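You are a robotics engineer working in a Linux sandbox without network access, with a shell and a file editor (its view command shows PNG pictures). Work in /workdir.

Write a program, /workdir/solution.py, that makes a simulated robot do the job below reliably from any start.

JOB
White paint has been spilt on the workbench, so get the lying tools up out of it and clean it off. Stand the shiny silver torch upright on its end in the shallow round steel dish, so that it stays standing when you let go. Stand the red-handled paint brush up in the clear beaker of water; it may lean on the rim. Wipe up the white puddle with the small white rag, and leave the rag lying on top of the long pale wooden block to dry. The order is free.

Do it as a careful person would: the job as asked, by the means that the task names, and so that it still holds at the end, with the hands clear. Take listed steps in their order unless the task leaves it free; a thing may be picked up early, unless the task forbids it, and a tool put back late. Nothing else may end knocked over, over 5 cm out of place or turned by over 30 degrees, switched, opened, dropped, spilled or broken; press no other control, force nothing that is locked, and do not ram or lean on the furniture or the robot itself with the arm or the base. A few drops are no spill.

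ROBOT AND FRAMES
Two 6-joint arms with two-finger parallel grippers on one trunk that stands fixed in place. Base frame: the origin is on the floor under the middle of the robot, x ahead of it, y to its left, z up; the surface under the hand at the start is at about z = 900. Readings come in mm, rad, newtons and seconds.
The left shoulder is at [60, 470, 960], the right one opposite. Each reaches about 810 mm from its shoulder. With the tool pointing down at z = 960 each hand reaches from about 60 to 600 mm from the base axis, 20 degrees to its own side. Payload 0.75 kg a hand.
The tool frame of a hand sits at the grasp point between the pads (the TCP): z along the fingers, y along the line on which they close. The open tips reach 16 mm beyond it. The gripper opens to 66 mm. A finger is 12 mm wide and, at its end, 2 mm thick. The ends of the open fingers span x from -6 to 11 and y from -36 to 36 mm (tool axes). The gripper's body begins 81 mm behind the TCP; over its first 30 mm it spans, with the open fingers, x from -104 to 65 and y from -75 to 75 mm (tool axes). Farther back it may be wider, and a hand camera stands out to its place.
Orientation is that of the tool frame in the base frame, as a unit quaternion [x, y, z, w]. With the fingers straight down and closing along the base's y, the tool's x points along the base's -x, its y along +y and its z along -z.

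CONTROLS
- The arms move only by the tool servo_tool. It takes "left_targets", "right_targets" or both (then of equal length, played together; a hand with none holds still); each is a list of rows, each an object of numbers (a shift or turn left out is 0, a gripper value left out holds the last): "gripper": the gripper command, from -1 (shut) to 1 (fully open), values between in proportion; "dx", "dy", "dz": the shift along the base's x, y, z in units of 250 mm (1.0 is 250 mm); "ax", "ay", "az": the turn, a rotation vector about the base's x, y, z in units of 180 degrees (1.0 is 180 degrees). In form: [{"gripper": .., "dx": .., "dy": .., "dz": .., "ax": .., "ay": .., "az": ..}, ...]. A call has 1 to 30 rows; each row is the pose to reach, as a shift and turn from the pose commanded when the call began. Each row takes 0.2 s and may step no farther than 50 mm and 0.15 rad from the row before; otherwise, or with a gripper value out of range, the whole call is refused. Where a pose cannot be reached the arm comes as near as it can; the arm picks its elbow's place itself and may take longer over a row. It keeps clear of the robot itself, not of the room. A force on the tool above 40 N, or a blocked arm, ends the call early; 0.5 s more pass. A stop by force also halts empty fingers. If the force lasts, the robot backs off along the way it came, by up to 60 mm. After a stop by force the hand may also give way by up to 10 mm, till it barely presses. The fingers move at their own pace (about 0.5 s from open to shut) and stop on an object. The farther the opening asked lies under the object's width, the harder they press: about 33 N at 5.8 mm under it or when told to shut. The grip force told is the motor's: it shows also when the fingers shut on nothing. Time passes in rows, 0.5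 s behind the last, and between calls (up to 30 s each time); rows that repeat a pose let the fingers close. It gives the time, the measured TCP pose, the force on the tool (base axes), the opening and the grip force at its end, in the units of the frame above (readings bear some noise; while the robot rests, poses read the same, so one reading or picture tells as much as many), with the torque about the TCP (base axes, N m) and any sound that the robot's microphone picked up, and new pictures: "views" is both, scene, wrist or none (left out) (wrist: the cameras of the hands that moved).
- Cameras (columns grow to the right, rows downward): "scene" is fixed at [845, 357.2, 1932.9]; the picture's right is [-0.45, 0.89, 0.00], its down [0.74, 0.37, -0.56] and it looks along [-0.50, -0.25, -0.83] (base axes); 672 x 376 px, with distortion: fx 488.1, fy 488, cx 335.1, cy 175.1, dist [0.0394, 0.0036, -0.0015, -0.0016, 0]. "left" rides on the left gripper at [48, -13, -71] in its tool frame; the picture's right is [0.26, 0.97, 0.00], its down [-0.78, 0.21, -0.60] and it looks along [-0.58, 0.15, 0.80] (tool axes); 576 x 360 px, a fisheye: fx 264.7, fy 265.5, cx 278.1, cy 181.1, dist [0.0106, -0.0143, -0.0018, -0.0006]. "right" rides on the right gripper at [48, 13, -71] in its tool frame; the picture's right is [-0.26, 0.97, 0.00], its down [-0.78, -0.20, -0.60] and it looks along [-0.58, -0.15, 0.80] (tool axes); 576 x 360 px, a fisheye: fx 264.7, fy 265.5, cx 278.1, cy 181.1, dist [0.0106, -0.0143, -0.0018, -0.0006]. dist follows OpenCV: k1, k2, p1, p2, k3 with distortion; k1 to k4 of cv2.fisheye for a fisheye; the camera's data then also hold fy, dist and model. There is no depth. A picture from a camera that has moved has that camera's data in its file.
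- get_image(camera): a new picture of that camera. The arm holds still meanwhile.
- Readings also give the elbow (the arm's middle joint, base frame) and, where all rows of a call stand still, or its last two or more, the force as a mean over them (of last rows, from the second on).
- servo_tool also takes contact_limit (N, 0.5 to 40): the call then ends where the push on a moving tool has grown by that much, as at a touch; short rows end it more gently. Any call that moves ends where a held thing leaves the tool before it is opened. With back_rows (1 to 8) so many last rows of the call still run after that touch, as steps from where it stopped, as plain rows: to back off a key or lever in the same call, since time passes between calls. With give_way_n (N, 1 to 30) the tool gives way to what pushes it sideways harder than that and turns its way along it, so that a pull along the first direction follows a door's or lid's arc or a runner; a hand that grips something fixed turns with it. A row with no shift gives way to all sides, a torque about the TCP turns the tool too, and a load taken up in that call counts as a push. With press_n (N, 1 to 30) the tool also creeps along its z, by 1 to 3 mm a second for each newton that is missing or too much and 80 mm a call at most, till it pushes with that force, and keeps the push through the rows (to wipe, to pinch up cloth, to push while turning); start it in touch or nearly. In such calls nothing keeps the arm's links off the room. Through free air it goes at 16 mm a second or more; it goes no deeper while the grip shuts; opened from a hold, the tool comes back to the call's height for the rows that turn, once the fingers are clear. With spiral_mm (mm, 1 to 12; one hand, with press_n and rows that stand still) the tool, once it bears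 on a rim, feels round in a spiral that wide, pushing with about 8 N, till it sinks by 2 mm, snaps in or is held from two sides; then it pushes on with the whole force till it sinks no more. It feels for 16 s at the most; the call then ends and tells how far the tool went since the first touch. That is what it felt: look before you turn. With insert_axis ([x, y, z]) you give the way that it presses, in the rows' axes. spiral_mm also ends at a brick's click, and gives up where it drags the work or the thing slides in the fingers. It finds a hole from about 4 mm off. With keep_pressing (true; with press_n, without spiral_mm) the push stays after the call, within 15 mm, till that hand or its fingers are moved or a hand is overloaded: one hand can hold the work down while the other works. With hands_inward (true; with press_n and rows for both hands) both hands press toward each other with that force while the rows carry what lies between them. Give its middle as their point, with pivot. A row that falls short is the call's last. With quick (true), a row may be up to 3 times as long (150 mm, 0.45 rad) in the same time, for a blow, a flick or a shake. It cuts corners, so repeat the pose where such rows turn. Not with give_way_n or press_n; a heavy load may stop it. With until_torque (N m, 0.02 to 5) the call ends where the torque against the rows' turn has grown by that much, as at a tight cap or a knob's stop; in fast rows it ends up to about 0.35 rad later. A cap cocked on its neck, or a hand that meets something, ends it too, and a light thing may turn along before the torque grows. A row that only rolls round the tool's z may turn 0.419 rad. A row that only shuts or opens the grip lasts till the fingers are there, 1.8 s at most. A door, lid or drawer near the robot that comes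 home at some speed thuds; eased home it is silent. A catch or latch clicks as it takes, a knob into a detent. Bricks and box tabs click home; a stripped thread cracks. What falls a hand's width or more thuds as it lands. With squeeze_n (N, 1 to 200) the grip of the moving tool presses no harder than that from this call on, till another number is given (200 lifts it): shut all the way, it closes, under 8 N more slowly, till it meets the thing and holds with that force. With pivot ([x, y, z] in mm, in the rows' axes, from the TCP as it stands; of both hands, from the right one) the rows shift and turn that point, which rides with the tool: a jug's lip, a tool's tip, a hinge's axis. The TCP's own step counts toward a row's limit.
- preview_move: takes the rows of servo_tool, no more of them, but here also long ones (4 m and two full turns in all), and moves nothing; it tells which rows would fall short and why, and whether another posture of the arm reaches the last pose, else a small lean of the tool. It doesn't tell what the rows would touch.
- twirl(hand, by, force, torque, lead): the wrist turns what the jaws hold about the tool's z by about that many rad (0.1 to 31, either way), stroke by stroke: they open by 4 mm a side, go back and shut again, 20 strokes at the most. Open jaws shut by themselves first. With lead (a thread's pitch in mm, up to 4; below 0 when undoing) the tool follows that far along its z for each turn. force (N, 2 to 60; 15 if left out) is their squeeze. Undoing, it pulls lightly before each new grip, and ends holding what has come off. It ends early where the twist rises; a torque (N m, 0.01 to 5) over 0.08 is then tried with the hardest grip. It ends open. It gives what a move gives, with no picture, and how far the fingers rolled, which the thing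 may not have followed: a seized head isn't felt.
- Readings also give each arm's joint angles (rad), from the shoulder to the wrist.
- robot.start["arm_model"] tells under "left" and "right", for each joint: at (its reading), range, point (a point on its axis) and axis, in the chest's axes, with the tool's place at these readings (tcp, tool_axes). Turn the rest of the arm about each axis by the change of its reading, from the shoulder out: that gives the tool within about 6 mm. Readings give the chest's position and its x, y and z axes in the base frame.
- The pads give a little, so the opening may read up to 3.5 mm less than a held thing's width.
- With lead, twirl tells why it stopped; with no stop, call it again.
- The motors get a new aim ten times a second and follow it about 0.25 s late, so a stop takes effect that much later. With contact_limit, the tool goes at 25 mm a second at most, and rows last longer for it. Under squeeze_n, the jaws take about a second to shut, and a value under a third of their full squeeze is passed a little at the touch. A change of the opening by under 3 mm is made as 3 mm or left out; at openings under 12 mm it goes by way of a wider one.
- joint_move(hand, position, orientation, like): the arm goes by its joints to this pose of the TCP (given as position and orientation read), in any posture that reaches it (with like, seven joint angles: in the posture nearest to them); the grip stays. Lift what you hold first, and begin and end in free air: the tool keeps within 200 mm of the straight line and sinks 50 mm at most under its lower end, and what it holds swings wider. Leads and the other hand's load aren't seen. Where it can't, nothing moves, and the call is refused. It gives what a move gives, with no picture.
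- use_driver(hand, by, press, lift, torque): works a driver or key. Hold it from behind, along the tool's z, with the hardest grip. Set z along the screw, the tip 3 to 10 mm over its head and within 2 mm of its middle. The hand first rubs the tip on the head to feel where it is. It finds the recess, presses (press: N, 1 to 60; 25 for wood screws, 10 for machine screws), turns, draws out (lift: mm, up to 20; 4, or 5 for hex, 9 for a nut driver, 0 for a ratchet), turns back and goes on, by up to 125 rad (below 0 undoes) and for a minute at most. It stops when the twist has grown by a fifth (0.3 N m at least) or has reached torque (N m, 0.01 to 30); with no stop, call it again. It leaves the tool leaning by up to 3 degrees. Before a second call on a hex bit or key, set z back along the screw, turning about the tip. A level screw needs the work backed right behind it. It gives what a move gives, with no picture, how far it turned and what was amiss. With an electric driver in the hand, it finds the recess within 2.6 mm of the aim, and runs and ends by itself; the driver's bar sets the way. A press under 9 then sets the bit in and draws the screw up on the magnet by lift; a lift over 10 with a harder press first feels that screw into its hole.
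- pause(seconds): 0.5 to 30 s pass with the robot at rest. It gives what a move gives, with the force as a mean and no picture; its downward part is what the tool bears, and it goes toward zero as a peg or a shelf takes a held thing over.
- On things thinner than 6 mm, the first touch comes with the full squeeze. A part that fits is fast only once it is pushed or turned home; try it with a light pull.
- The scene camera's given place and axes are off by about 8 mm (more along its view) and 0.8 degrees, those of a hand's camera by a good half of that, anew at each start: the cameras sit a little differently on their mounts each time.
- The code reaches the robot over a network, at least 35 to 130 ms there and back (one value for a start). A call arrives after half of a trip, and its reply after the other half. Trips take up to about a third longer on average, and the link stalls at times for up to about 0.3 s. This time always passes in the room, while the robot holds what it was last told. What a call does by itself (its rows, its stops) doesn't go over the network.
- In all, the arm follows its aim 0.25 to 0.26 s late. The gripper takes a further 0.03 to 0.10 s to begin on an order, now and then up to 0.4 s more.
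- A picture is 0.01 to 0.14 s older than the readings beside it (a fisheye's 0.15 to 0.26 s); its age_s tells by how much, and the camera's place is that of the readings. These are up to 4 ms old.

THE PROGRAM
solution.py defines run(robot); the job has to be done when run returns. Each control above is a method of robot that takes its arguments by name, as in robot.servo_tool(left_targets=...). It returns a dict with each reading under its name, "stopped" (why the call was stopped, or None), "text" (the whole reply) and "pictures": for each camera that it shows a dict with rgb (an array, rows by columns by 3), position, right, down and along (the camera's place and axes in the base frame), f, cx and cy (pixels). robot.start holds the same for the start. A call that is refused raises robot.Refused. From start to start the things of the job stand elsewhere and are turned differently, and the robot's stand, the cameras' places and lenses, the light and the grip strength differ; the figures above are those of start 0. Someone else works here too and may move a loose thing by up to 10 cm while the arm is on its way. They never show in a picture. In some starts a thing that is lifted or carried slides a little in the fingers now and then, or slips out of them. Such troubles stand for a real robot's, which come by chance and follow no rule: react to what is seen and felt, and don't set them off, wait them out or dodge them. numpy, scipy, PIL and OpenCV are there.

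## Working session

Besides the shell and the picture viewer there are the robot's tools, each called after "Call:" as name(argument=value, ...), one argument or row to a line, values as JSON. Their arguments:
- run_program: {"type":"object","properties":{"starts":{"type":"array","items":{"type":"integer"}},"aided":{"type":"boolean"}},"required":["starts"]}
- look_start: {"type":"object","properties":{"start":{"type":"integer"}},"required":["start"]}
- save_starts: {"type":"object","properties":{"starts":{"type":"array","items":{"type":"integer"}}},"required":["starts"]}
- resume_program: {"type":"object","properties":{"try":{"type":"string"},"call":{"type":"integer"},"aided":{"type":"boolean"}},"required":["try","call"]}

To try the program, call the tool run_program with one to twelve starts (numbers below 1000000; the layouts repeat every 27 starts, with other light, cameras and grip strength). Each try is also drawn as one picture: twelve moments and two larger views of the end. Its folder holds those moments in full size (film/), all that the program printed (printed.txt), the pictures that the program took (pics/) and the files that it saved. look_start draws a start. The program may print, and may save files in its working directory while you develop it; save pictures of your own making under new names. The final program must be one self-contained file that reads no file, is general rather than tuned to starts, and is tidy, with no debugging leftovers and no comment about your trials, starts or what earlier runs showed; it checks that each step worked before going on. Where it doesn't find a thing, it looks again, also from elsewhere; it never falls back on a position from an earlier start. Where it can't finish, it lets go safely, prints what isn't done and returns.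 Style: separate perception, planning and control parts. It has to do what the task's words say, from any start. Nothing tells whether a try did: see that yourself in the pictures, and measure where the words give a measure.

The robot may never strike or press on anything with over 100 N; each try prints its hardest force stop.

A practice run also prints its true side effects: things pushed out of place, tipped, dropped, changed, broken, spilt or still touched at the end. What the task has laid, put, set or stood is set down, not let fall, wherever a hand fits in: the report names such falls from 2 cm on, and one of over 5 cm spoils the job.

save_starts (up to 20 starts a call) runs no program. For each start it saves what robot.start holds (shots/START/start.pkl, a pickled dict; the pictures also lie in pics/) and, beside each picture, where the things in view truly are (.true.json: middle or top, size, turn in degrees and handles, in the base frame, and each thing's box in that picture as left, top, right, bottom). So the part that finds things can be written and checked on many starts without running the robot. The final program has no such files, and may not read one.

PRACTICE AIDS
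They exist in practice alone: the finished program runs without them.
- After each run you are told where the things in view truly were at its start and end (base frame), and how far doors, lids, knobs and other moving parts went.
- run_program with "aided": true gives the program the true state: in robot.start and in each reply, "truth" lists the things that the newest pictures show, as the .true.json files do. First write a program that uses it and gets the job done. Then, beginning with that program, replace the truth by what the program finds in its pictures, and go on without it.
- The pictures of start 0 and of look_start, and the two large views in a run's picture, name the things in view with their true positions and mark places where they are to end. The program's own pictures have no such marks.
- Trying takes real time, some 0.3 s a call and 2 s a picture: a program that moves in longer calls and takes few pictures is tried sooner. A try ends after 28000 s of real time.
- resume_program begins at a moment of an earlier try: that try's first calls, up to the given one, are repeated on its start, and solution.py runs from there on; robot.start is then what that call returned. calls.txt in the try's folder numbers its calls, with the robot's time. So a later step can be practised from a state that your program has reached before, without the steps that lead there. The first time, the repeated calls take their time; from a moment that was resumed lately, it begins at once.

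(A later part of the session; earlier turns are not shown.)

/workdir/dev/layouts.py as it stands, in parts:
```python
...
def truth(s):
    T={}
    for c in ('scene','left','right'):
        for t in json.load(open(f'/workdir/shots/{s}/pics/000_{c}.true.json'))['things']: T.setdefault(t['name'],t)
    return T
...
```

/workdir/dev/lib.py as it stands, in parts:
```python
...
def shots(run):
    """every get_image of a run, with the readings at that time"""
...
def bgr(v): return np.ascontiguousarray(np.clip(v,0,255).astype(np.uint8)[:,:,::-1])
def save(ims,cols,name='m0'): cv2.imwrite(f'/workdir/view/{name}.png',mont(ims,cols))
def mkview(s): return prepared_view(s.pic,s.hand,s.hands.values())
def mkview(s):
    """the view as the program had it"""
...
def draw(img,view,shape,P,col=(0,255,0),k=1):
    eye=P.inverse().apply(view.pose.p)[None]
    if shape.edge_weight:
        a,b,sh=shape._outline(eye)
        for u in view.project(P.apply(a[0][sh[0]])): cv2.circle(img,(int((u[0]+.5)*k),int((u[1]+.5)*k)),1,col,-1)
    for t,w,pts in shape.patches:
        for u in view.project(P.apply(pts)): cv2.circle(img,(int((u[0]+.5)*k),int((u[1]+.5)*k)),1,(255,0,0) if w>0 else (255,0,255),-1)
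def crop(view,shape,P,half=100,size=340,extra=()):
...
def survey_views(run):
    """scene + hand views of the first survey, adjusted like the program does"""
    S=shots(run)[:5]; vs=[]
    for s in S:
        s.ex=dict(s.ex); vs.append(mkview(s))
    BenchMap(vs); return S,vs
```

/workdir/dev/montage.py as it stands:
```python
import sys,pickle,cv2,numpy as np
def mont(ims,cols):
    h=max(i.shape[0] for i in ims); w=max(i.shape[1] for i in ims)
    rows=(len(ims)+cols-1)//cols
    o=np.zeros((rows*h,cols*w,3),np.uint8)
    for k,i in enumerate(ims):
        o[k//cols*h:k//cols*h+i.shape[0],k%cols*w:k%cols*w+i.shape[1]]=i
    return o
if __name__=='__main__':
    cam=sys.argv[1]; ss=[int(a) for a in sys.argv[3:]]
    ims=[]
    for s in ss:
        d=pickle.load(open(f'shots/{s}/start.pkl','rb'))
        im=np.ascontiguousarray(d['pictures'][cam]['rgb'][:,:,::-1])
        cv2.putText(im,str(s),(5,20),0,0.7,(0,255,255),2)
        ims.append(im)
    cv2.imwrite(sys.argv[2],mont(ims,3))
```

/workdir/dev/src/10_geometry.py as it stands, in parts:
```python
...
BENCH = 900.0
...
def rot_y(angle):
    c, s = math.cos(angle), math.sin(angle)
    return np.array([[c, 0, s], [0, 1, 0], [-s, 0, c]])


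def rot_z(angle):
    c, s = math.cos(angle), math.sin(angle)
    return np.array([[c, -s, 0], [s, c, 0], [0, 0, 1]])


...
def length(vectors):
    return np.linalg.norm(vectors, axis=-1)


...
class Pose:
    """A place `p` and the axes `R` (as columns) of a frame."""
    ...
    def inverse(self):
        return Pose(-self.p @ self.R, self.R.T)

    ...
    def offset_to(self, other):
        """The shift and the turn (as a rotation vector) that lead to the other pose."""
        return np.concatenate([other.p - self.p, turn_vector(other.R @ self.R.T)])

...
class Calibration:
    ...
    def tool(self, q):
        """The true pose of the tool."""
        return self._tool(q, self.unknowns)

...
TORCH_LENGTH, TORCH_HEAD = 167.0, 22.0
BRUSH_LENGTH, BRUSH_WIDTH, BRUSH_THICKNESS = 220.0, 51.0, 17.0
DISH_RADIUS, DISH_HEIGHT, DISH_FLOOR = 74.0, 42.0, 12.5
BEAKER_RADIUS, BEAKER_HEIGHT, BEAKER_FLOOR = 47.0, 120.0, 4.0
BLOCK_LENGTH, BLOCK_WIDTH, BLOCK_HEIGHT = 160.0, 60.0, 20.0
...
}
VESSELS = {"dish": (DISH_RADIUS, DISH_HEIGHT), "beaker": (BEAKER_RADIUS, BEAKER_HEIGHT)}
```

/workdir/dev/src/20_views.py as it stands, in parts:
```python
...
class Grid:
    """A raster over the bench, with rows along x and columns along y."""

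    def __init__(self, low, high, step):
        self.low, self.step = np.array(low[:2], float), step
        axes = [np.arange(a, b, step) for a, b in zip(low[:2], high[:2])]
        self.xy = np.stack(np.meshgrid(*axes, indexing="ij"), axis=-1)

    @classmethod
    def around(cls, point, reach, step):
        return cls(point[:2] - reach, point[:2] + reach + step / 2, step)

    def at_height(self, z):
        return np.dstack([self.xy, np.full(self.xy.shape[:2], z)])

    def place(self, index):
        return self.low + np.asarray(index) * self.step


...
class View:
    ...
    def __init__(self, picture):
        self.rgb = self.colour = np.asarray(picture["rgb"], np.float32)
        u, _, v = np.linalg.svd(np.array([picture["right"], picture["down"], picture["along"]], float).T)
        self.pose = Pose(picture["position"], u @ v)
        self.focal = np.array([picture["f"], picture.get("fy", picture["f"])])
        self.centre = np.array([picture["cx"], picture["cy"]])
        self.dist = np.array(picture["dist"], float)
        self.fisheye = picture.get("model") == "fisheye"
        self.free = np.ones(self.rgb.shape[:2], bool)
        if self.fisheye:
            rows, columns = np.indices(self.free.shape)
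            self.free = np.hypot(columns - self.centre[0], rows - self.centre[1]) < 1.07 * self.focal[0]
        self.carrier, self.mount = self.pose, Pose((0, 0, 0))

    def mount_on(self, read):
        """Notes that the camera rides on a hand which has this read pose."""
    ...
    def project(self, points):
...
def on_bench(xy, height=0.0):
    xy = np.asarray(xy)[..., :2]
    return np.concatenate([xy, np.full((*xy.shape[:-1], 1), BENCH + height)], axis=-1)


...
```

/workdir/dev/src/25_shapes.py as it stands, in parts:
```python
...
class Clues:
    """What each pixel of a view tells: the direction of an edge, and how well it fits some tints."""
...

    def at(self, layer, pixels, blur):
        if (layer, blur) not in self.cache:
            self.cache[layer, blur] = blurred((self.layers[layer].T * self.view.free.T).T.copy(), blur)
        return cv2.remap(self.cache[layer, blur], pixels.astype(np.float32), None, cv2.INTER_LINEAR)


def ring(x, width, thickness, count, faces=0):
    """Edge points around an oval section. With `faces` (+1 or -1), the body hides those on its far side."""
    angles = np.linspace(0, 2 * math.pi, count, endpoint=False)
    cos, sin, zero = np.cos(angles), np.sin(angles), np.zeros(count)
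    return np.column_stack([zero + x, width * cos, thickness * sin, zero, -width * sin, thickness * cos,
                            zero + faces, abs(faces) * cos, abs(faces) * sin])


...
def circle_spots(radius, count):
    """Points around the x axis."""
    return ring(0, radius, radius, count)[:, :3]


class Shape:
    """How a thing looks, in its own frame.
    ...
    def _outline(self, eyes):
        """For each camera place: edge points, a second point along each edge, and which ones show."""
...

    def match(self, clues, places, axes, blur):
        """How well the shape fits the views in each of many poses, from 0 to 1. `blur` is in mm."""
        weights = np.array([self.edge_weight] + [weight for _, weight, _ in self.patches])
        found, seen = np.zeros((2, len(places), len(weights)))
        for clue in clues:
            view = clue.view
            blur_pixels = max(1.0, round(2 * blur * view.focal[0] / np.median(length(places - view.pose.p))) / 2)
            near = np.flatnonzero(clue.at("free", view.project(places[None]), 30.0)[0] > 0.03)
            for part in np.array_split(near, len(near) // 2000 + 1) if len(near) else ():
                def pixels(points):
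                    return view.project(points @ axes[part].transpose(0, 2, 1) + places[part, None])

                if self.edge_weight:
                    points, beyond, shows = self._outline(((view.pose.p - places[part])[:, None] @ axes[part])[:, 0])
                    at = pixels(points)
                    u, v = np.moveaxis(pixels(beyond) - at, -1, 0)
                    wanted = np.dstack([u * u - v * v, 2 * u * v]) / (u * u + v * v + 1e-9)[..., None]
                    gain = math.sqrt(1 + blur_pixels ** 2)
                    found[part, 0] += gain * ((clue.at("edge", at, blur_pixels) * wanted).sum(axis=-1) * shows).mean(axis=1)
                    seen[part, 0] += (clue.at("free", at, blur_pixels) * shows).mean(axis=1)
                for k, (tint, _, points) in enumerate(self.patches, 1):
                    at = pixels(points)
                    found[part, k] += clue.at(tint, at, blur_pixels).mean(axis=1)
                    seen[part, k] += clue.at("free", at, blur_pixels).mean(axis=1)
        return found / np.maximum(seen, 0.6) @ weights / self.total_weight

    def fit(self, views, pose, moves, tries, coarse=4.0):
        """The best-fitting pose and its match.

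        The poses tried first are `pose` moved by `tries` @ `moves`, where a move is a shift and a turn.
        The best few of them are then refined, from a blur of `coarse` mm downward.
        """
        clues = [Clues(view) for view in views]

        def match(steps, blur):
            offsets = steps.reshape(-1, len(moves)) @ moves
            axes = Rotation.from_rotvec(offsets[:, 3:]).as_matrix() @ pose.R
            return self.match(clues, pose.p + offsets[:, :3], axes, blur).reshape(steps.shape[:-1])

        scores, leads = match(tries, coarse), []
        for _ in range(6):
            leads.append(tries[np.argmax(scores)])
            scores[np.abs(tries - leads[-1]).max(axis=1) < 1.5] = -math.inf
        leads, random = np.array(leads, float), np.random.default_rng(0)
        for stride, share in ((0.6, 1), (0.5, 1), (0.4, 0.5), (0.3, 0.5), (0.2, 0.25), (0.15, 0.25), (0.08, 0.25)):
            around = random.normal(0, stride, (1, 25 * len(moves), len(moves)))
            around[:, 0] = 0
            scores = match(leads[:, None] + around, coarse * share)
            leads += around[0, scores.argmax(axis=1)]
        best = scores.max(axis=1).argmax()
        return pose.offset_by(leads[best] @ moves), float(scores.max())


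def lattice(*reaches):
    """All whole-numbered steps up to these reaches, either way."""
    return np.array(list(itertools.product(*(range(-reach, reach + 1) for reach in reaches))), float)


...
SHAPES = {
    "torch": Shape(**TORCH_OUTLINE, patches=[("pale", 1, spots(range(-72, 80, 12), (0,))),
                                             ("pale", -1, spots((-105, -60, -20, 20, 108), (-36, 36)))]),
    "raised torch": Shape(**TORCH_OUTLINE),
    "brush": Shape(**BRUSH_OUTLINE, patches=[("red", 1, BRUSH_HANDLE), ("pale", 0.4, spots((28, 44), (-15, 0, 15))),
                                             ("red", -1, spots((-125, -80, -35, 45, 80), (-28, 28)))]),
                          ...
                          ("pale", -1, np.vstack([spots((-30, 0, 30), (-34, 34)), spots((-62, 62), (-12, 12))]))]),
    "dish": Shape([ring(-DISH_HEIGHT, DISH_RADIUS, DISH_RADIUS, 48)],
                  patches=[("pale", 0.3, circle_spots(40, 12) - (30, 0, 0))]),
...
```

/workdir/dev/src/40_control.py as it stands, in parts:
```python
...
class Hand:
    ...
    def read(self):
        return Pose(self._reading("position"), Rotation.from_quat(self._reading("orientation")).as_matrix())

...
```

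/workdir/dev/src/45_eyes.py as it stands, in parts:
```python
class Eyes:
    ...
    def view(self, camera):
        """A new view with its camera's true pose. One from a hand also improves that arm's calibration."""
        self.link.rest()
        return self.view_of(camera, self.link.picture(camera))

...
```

View /workdir/view/m0.png

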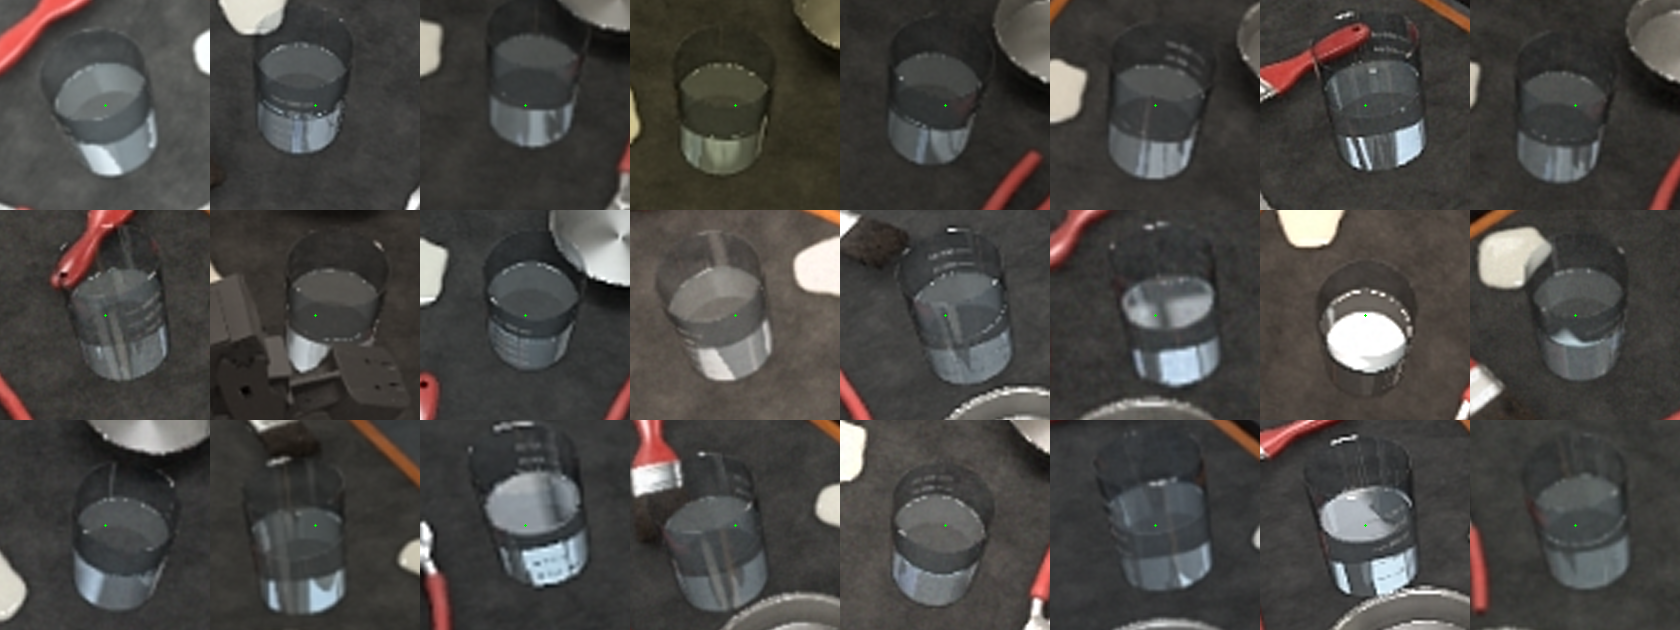

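```bash
cd /workdir && python - <<'E'
p='/workdir/dev/src/25_shapes.py'; s=open(p).read()
a=s.index('    "dish": Shape(')
s=s[:a]+'''    "dish": Shape([ring(-DISH_HEIGHT, DISH_RADIUS, DISH_RADIUS, 48), ring(-DISH_FLOOR, 63, 63, 16)],
                  patches=[("pale", 0.3, circle_spots(40, 12) - (30, 0, 0))]),
    "beaker": Shape([ring(-BEAKER_HEIGHT, BEAKER_RADIUS, BEAKER_RADIUS, 10), ring(-BEAKER_WATER, 44, 44, 28),
                     ring(0, 39, 39, 28, -1)], [(-BEAKER_WATER, 44, 44), (0, 39, 39)],
                    patches=[("blue", 0.4, np.vstack([circle_spots(22, 6) - (z, 0, 0) for z in (10, 55)]))]),
    "puddle": Shape(patches=[("pale", 1, np.vstack([circle_spots(10, 4), circle_spots(26, 12)])),
                             ("pale", -2, circle_spots(55, 16))]),
}
'''
open(p,'w').write(s)
p='/workdir/dev/src/10_geometry.py'; s=open(p).read()
s=s.replace('DISH_RADIUS, DISH_HEIGHT, DISH_FLOOR = 74.0, 42.0, 12.5','DISH_RADIUS, DISH_HEIGHT, DISH_FLOOR = 75.0, 41.5, 12.5')
s=s.replace('BEAKER_RADIUS, BEAKER_HEIGHT, BEAKER_FLOOR = 47.0, 120.0, 4.0','BEAKER_RADIUS, BEAKER_HEIGHT, BEAKER_FLOOR, BEAKER_WATER = 47.0, 120.0, 4.0, 68.0')
s=s.replace('''VESSELS = {''','''FOOT_DOWN = rot_y(math.pi / 2)
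# How each thing rests on the bench: the height of its middle (of a vessel: of its foot) and its axes at yaw 0.
RESTING = {"torch": (19.0, rot_y(-0.05)), "brush": (8.5, np.eye(3)), "block": (BLOCK_HEIGHT / 2, np.eye(3)),
           "rag": (3.0, np.eye(3)), "dish": (0.0, FOOT_DOWN), "beaker": (0.0, FOOT_DOWN), "puddle": (0.0, FOOT_DOWN)}
VESSELS = {''')
open(p,'w').write(s)
E
git -C /workdir status >/dev/null 2>&1; rm dev/src/45_eyes.py; cat > dev/src/27_eyes.py <<'E'


# ======================================================================================
# Perception: what is where
# ======================================================================================

WORK_AREA = Grid((250, -620), (790, 640), 10.0)
FULL_TURN = 2 * math.pi
# The turn after which a thing looks the same again; 0 for a round one.
PERIODS = {"torch": FULL_TURN, "brush": FULL_TURN, "block": math.pi, "rag": math.pi, "dish": 0, "beaker": 0, "puddle": 0}
LEAST_MATCH = {"torch": 0.5, "brush": 0.5, "block": 0.5, "rag": 0.5, "dish": 0.3, "beaker": 0.3, "puddle": 0.5}


def level_moves(step, turn):
    return np.array([(step, 0, 0, 0, 0, 0), (0, step, 0, 0, 0, 0), (0, 0, 0, 0, 0, turn)], float)


def find_resting(name, views, centre=None, reach=None, lift=0.0):
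    """The pose and the match of a thing that rests on the bench, or `lift` above it.

    It is sought within `reach` of `centre`, or else all over the bench.
    """
    shape, (height, axes), step = SHAPES[name], RESTING[name], WORK_AREA.step
    places = (WORK_AREA if centre is None else Grid.around(centre, reach, step)).at_height(BENCH + height + lift)
    turns = np.arange(max(1, round(PERIODS[name] / 0.15)))
    if PERIODS[name]:
        tint = sum(Clues.of(view).at(shape.patches[0][0], view.project(places), 2.0) for view in views)
        places = places[tint >= min(0.4, tint.max())]
    tries = np.array([(x / step, y / step, turn) for x, y, _ in places.reshape(-1, 3) for turn in turns])
    moves = level_moves(step, 0.15 * bool(PERIODS[name]))
    return shape.fit(views, Pose(on_bench((0, 0), height + lift), axes), moves, tries)


def find_held(name, view, tool, hold):
    """The pose in the tool frame, and the match, of a thing that may have slid or swung in the fingers."""
    x, y, z = tool.R.T
    shifts = [(*shift, 0, 0, 0) for shift in (6 * x, 5 * z, 3 * y)]
    thing = tool @ hold
    turns = [(*np.cross(turn, thing.p - tool.p), *turn) for turn in (0.08 * y, 0.025 * z, 0.025 * x)]
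    shape = SHAPES["raised torch" if name == "torch" else name]
    pose, match = shape.fit([view], thing, np.array(shifts + turns), lattice(4, 3, 1, 6, 0, 0), coarse=2.4)
    return tool.inverse() @ pose, match


def find_standing(name, views, vessel):
    """The pose and the match of the torch standing in the dish, or of the brush leaning in the beaker."""
    if name == "torch":
        upright = Pose(on_bench(vessel.p, DISH_FLOOR + TORCH_LENGTH / 2), FOOT_DOWN)
        return SHAPES["raised torch"].fit(views, upright, level_moves(4, 0)[:2], lattice(11, 11), coarse=3.0)
    upright = Pose(on_bench(vessel.p, BRUSH_LENGTH / 2 - 4), FOOT_DOWN)
    moves = np.diag((8, 8, 4, 0.14, 0.14, 0.4)) + np.array(
        [(0,) * 6] * 3 + [(0, -8, 0, 0, 0, 0), (8, 0, 0, 0, 0, 0), (0,) * 6])
    return SHAPES["brush"].fit(views, upright, moves, lattice(1, 1, 0, 4, 4, 4))
E
python - <<'E'
p='/workdir/dev/src/25_shapes.py'; s=open(p).read()
s=s.replace('''    def at(self, layer, pixels, blur):''','''    @classmethod
    def of(cls, view):
        if view.clues is None:
            view.clues = cls(view)
        return view.clues

    def at(self, layer, pixels, blur):''').replace('clues = [Clues(view) for view in views]','clues = [Clues.of(view) for view in views]')
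open(p,'w').write(s)
p='/workdir/dev/src/20_views.py'; s=open(p).read()
s=s.replace('''        self.carrier, self.mount = self.pose, Pose((0, 0, 0))
''','''        self.carrier, self.mount = self.pose, Pose((0, 0, 0))
        self.clues = None
''')
open(p,'w').write(s)
E
cat > dev/t10.py <<'E'
exec(open('/workdir/dev/lib.py').read())
ims=[]
for run in sys.argv[1:]:
  try: S,vs=survey_views(run)
  except Exception as e: print(run,e); continue
  T={}
  for s in S[::-1]: T={**s.truth,**T}
  print(run)
  for n in ('torch','brush','block','rag','dish','beaker','puddle'):
    t0=time.time(); P,sc=find_resting(n,vs)
    t=T.get(n) or {'centre':np.array(T['rag']['centre'])+(-187,-289,0)}
    print(' %-7s'%n,(P.p-t['centre'])[:2],'yaw %.1f'%((math.degrees(P.yaw)-t.get('yaw',-41.6)+90)%(360 if n in('torch','brush') else 180)-90) if PERIODS[n] else '','%.2f'%sc,'%.1fs'%(time.time()-t0))
E
python dev/t10.py runs/018_start4 runs/017_start3 runs/017_start5
```

```text
runs/018_start4Traceback (most recent call last):
  File "/workdir/dev/t10.py", line 10, in <module>
    t0=time.time(); P,sc=find_resting(n,vs)
                         ~~~~~~~~~~~~^^^^^^
  File "/workdir/dev/src/27_eyes.py", line 31, in find_resting
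    return shape.fit(views, Pose(on_bench((0, 0), height + lift), axes), moves, tries)
           ~~~~~~~~~^^^^^^^^^^^^^^^^^^^^^^^^^^^^^^^^^^^^^^^^^^^^^^^^^^^^^^^^^^^^^^^^^^
  File "/workdir/dev/src/25_shapes.py", line 144, in fit
    scores, leads = match(tries, coarse), []
                    ~~~~~^^^^^^^^^^^^^^^
  File "/workdir/dev/src/25_shapes.py", line 142, in match
    return self.match(clues, pose.p + offsets[:, :3], axes, blur).reshape(steps.shape[:-1])
           ~~~~~~~~~~^^^^^^^^^^^^^^^^^^^^^^^^^^^^^^^^^^^^^^^^^^^^
  File "/workdir/dev/src/25_shapes.py", line 112, in match
    near = np.flatnonzero(clue.at("free", view.project(places[None]), 30.0)[0] > 0.03)
                          ~~~~~~~^^^^^^^^^^^^^^^^^^^^^^^^^^^^^^^^^^^^^^^^^^
  File "/workdir/dev/src/25_shapes.py", line 38, in at
    return cv2.remap(self.cache[layer, blur], pixels.astype(np.float32), None, cv2.INTER_LINEAR)
           ~~~~~~~~~^^^^^^^^^^^^^^^^^^^^^^^^^^^^^^^^^^^^^^^^^^^^^^^^^^^^^^^^^^^^^^^^^^^^^^^^^^^^
cv2.error: OpenCV(4.12.0) /io/opencv/modules/imgproc/src/imgwarp.cpp:1713: error: (-215:Assertion failed) dst.cols < SHRT_MAX && dst.rows < SHRT_MAX && src.cols < SHRT_MAX && src.rows < SHRT_MAX in function 'remap'
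```

```bash
cd /workdir && python - <<'E'
p='/workdir/dev/src/25_shapes.py'; s=open(p).read()
a=s.index('    def match(self, clues'); b=s.index('    def fit(self')
s=s[:a]+'''    def _evidence(self, clues, places, axes, blur):
        """What one view shows of the edges and of each patch: how much is found, and how much is in sight."""
        view = clues.view
        blur = max(1.0, round(2 * blur * view.focal[0] / np.median(length(places - view.pose.p))) / 2)
        evidence = np.zeros((2, len(places), 1 + len(self.patches)))

        def pixels(points):
            return view.project(points @ axes.transpose(0, 2, 1) + places[:, None])

        if self.edge_weight:
            points, beyond, shows = self._outline(((view.pose.p - places)[:, None] @ axes)[:, 0])
            at = pixels(points)
            u, v = np.moveaxis(pixels(beyond) - at, -1, 0)
            wanted = np.dstack([u * u - v * v, 2 * u * v]) / (u * u + v * v + 1e-9)[..., None]
            # Blurring thins an edge out; the factor makes up for that.
            found = (clues.at("edge", at, blur) * wanted).sum(axis=-1) * math.hypot(1, 0.7 * blur)
            evidence[..., 0] = [(values * shows).mean(axis=1) for values in (found, clues.at("free", at, blur))]
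        for k, (tint, _, points) in enumerate(self.patches, 1):
            at = pixels(points)
            evidence[..., k] = [clues.at(layer, at, blur).mean(axis=1) for layer in (tint, "free")]
        return evidence

    def match(self, views, places, axes, blur):
        """How well the shape fits the views in each of many poses, from 0 to 1. `blur` is in mm."""
        weights = np.array([self.edge_weight] + [weight for _, weight, _ in self.patches])
        evidence = np.zeros((2, len(places), len(weights)))
        for clues, start in itertools.product(map(Clues.of, views), range(0, len(places), 2000)):
            in_sight = clues.at("free", clues.view.project(places[None, start:start + 2000]), 30.0)[0] > 0.03
            part = start + np.flatnonzero(in_sight)
            if len(part):
                evidence[:, part] += self._evidence(clues, places[part], axes[part], blur)
        found, seen = evidence
        return found / np.maximum(seen, 0.6) @ weights / self.total_weight

'''+s[b:]
s=s.replace('''        clues = [Clues.of(view) for view in views]

''','').replace('return self.match(clues, pose.p','return self.match(views, pose.p')
open(p,'w').write(s)
E
python dev/t10.py runs/018_start4 runs/017_start3 runs/017_start5
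```

```text
runs/018_start4
 torch   [ 5.6 -0.6] yaw 0.8 0.71 3.2s
 brush   [ 7.  -1.3] yaw -0.6 0.83 0.5s
 block   [ 5.9 -4.6] yaw 0.1 0.83 0.2s
 rag     [ 5.2 -2.8] yaw 1.2 0.68 0.7s
 dish    [ 4.4 -3.3]  0.59 0.5s
 beaker  [ 5.1 -2.2]  0.49 0.6s
 puddle  [10.8 -4.3]  1.00 0.1s
runs/017_start3 [Errno 2] No such file or directory: 'runs/017_start3/log.pkl'
runs/017_start5 [Errno 2] No such file or directory: 'runs/017_start5/log.pkl'
```

```bash
cd /workdir && cat > dev/t11.py <<'E'
exec(open('/workdir/dev/lib.py').read())
ims=[]
S=shots('runs/018_start4'); survey_views('runs/018_start4')
for s in S:
    if s.cam=='left' and 'held' in s.ex and s.ex['held'][0]=='torch' and s.hand.gap<40:
        v=mkview(s); hold=Pose(*s.ex['held'][1:]); tool=s.hand.pose
        t0=time.time(); h,sc=find_held('torch',v,tool,hold)
        print(s.notes,hold.p,h.p,np.degrees(hold.offset_to(h)[3:]),'%.2f %.1fs'%(sc,time.time()-t0),(tool@h).p-s.truth['torch']['centre'])
        im=bgr(v.rgb*(0.6+0.4*v.free[...,None])); draw(im,v,SHAPES['raised torch'],tool@h); ims.append(im)
    if s.notes=='shut brush':
        v=mkview(s); tool=s.hand.pose; t=s.truth['brush']; hold=tool.inverse()@Pose(t['centre'],rot_z(math.radians(t['yaw'])))
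        h,sc=find_held('brush',v,tool,hold); print(s.notes,hold.p,h.p,np.degrees(hold.offset_to(h)[3:]),'%.2f'%sc,(tool@h).p-t['centre'])
        im=bgr(v.rgb*(0.6+0.4*v.free[...,None])); draw(im,v,SHAPES['brush'],tool@h); ims.append(im)
    if s.notes in('away','check torch','watch check torch'):
        v=mkview(s); P,sc=find_standing('torch',[v],Pose((592,97,900))); print(s.cam,s.notes,P.p-s.truth['torch']['centre'],'%.2f'%sc)
        if s.notes=='away': im=bgr(v.rgb*(0.6+0.4*v.free[...,None])); draw(im,v,SHAPES['raised torch'],P); ims.append(im)
    if s.notes in('watch','look rag') and s.i<30:
        v=mkview(s); P,sc=find_standing('torch',[v],Pose((592,97,900))); print('EMPTY',s.cam,s.notes,'%.2f'%sc)
    if 'check rag' in s.notes or s.notes=='away rag':
        v=mkview(s); B,sb=find_resting('block',[v],np.array((437,415)),100); P,sc=find_resting('rag',[v],B.p,60,20); print(s.cam,s.notes,B.p-s.truth['block']['centre'],'%.2f'%sb,P.p-s.truth['rag']['centre'],'%.2f'%sc)
        if s.notes=='watch check rag': ims.append(crop(v,SHAPES['rag'],P,extra=[(SHAPES['block'],B,(0,0,255))],size=360))
S,vs=survey_views('runs/018_start4'); print('EMPTY',find_standing('torch',vs,Pose((592,97,900)))[1],find_standing('brush',vs,Pose((524,-64,900)))[1])
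save(ims,3)
E
python dev/t11.py
```

```text
EMPTY right watch 0.08
lifted torch [-21.3  -5.7   8.8] [-35.    4.1  34. ] [ -2.8 -18.   -0.4] 0.35 0.2s [ 10.1 -19.7 -24.4]
short of dish [-21.3  -5.7   8.8] [-44.8 -15.9  10.6] [ 0.5 10.1  0.5] 0.23 0.2s [  6.6  16.3 -21.9]
hover dish [-21.3  -5.7   8.8] [-36.    1.4  -1.9] [ -2.4 -22.    1.7] 0.26 0.2s [-4.9  0.6 -8.4]
left away [18.4 -8.7  0. ] 0.28
scene check torch [ 8.8 -8.3  0. ] 0.21
right check torch [  1.2 -11.1   0. ] 0.36
left watch check torch [0.1 2.9 0. ] 0.23
left away rag [ 6.7 -4.9  0. ] 0.76 [10.5 -6.4 -2. ] 0.57
left watch check rag [ 5.9 -4.5  0. ] 0.77 [ 6.3  0.2 -2. ] 0.65
scene check rag [ 7.6 -5.5  0. ] 0.72 [ 5.4 -2.5 -2. ] 0.60
shut brush [-58.2   4.4  16.7] [-56.2  -2.4  13. ] [ 1.1 -0.1  0.2] 0.77 [ 6.8 -2.4  3.5]
EMPTY 0.02541784923935226 0.10320984492993081
```

View /workdir/view/m0.png

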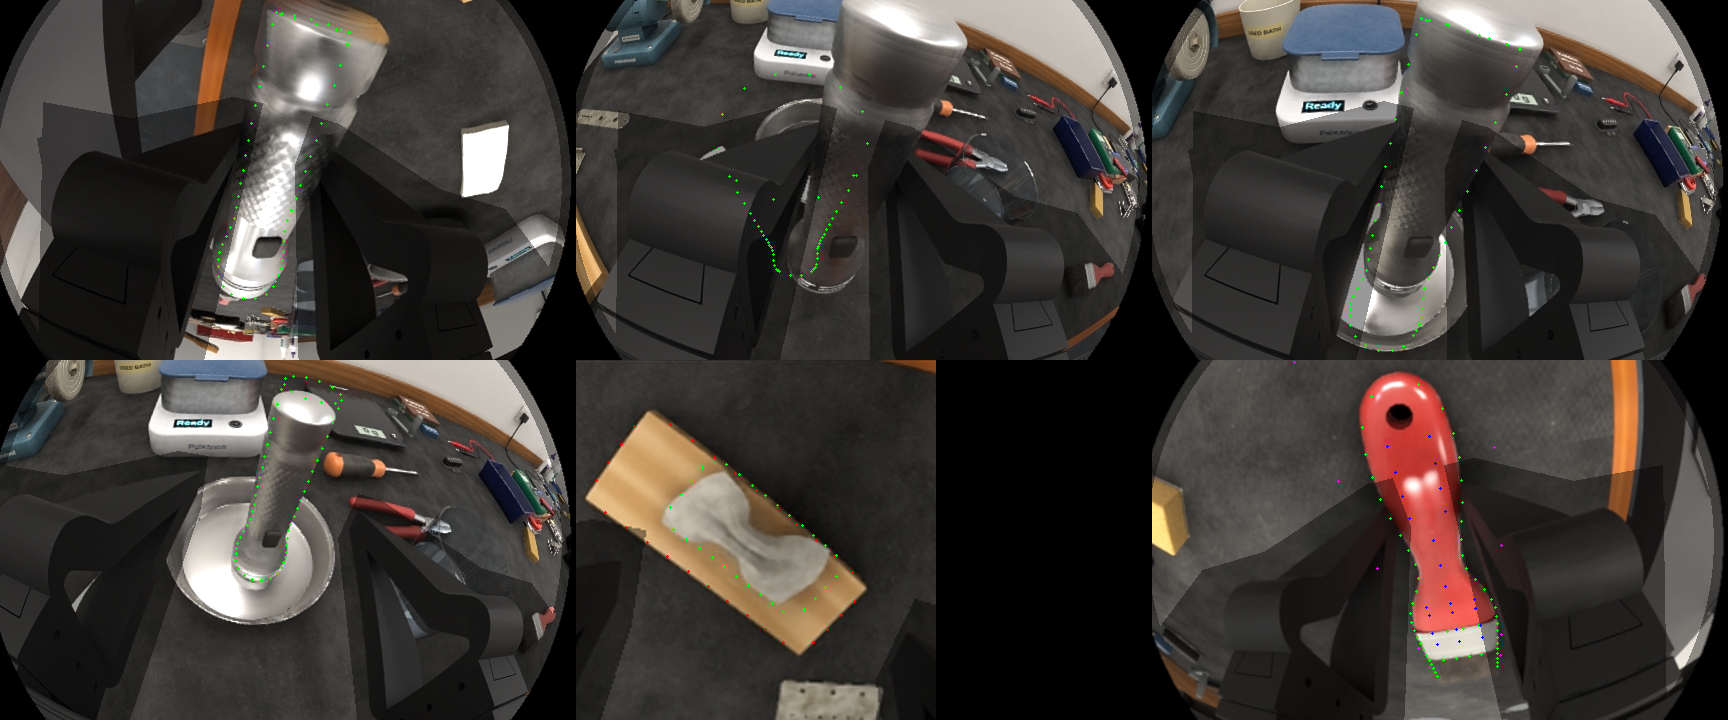

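```bash
cd /workdir && cat > dev/t12.py <<'E'
exec(open('/workdir/dev/lib.py').read())
ims=[]; off=np.array([5.5,-2,0])
S=shots('runs/018_start4')
for s in S:
    if s.notes in('above torch','shut torch','away'):
        v=mkview(s); t=s.truth['torch']
        P=Pose(np.array(t['centre'])+off,FOOT_DOWN) if s.notes=='away' else Pose(on_bench(np.array(t['centre'])+off,19),rot_z(math.radians(t['yaw']))@rot_y(-0.05))
        im=cv2.resize(bgr(v.rgb*(0.7+0.3*v.free[...,None])),None,fx=2,fy=2,interpolation=cv2.INTER_CUBIC); draw(im,v,SHAPES['raised torch'],P,k=2); ims.append(im[:,300:860])
        e=Clues.of(v).layers['edge']; hsv=np.dstack([(np.arctan2(e[...,1],e[...,0])/np.pi*90)%180,255+0*e[...,0],np.clip(length(e)*255,0,255)]).astype(np.uint8)
        if s.notes=='away': print(SHAPES['raised torch'].match([v],P.p[None],P.R[None],0.75))
save(ims,3)
E
python dev/t12.py
```

```text
[0.2]
```

View /workdir/view/m0.png

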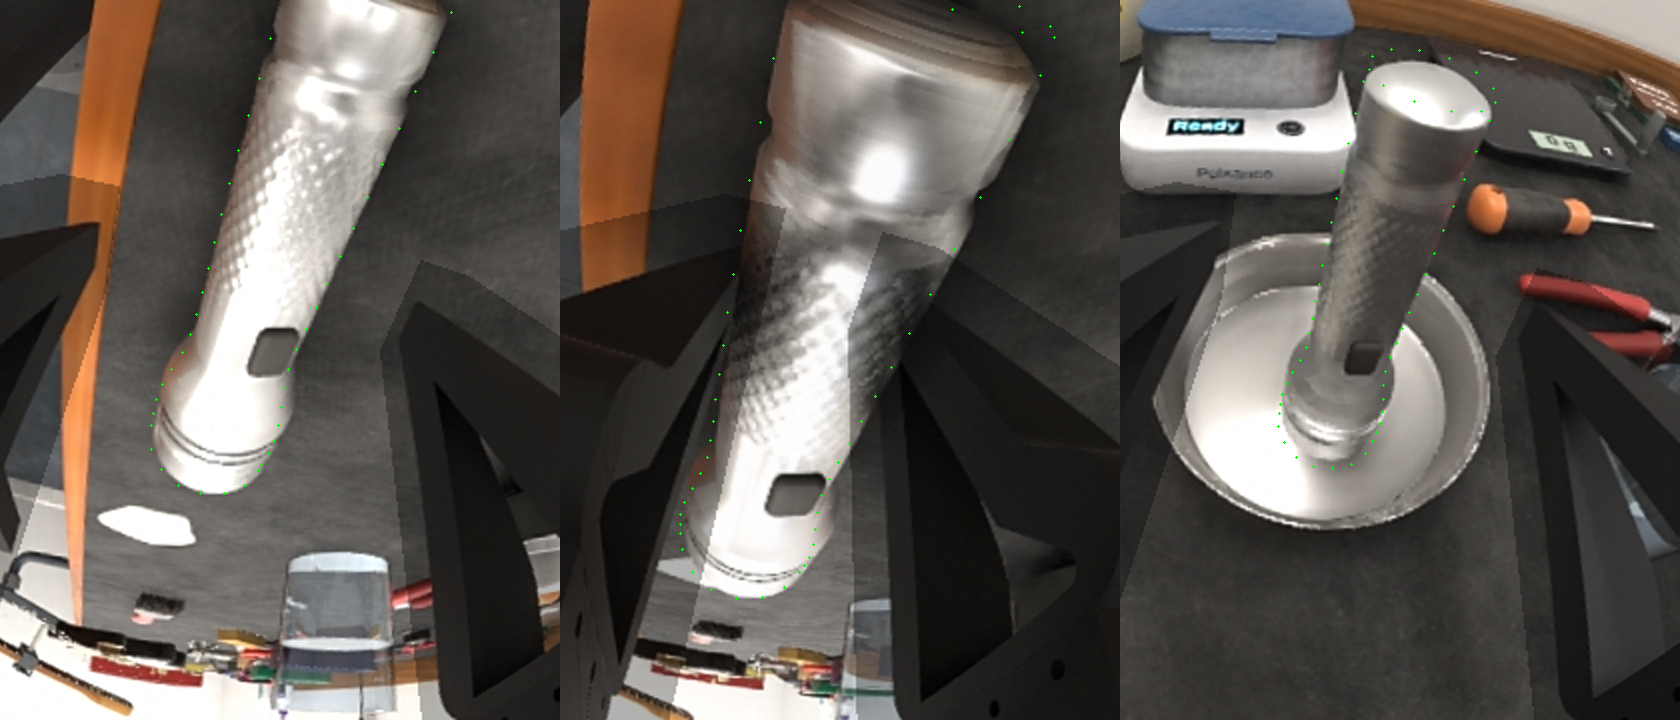

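```bash
cd /workdir && cat > dev/t13.py <<'E'
exec(open('/workdir/dev/lib.py').read())
S,vs=survey_views('runs/018_start4'); A=shots('runs/018_start4')
near=[mkview(s) for s in A if s.notes in('look torch','above torch')]
P,sc=find_resting('torch',vs+near,np.array([360,228.]),30); print(P.p,math.degrees(P.yaw),sc)
for name,views in (('near',near),('survey',vs[1:3])):
  print(name)
  rs=np.arange(10,26,0.25)
  for s0 in range(-80,80,8):
    M=[Shape([],[(s0,r,r),(s0+8,r,r)]).match(views,P.p[None],P.R[None],0.5)[0] if 0 else None for r in rs[:1]]
    M=[]
    for r in rs:
        sh=Shape([ring(0,1,1,0)],[(s0,r,r),(s0+4,r,r),(s0+8,r,r)]); M.append(sh.match(views,P.p[None],P.R[None],0.5)[0])
    print(' s%d r%.1f(%.1f)'%(s0+4,rs[np.argmax(M)],max(M)),end='')
  print()
  ss=np.arange(-90,92,1.); rs=np.arange(10,25,1.)
  for f in (-1,1):
    M=np.array([[Shape([ring(s,r,r,24,f)]).match(views,P.p[None],P.R[None],0.5)[0] for r in rs] for s in ss])
    mx=cv2.dilate(M,np.ones((5,5))); print(f,[(ss[i],rs[j],round(M[i,j],2)) for i,j in np.argwhere((M==mx)&(M>0.25))].__repr__().replace('np.float64',''))
E
python dev/t13.py
```

```text
[366.1 226.4 919. ] -85.38827322863487 0.7266713325732316
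near
 s-76 r14.8(0.3) s-68 r14.8(0.7) s-60 r13.8(0.6) s-52 r14.8(0.7) s-44 r14.8(0.7) s-36 r14.8(0.7) s-28 r14.5(0.7) s-20 r14.5(0.7) s-12 r14.8(0.7) s-4 r14.8(0.7) s4 r15.0(0.7) s12 r15.0(0.7) s20 r15.0(0.7) s28 r14.8(0.4) s36 r16.5(0.4) s44 r21.8(0.4) s52 r21.5(0.7) s60 r21.0(0.7) s68 r22.0(0.5) s76 r21.5(0.5)
-1 [((-82.0), (12.0), (0.38)), ((-76.0), (10.0), (0.44)), ((53.0), (21.0), (0.34)), ((57.0), (19.0), (0.35)), ((62.0), (21.0), (0.31)), ((82.0), (22.0), (0.29))]
1 [((-81.0), (10.0), (0.39)), ((-77.0), (13.0), (0.38)), ((-76.0), (10.0), (0.38)), ((53.0), (21.0), (0.52)), ((60.0), (22.0), (0.35)), ((82.0), (22.0), (0.62)), ((85.0), (21.0), (0.63))]
survey
 s-76 r21.0(0.2) s-68 r14.5(0.8) s-60 r13.5(0.7) s-52 r14.0(0.8) s-44 r14.2(0.8) s-36 r14.2(0.7) s-28 r14.2(0.8) s-20 r14.2(0.8) s-12 r14.8(0.8) s-4 r14.0(0.8) s4 r14.5(0.6) s12 r14.8(0.7) s20 r15.0(0.6) s28 r15.0(0.6) s36 r18.0(0.6) s44 r20.5(0.8) s52 r20.8(0.7) s60 r20.2(0.7) s68 r20.2(0.7) s76 r20.5(0.7)
-1 [((-78.0), (10.0), (0.37)), ((83.0), (20.0), (0.35))]
1 [((-78.0), (10.0), (0.52)), ((56.0), (12.0), (0.25)), ((70.0), (10.0), (0.25)), ((84.0), (19.0), (0.58))]
```

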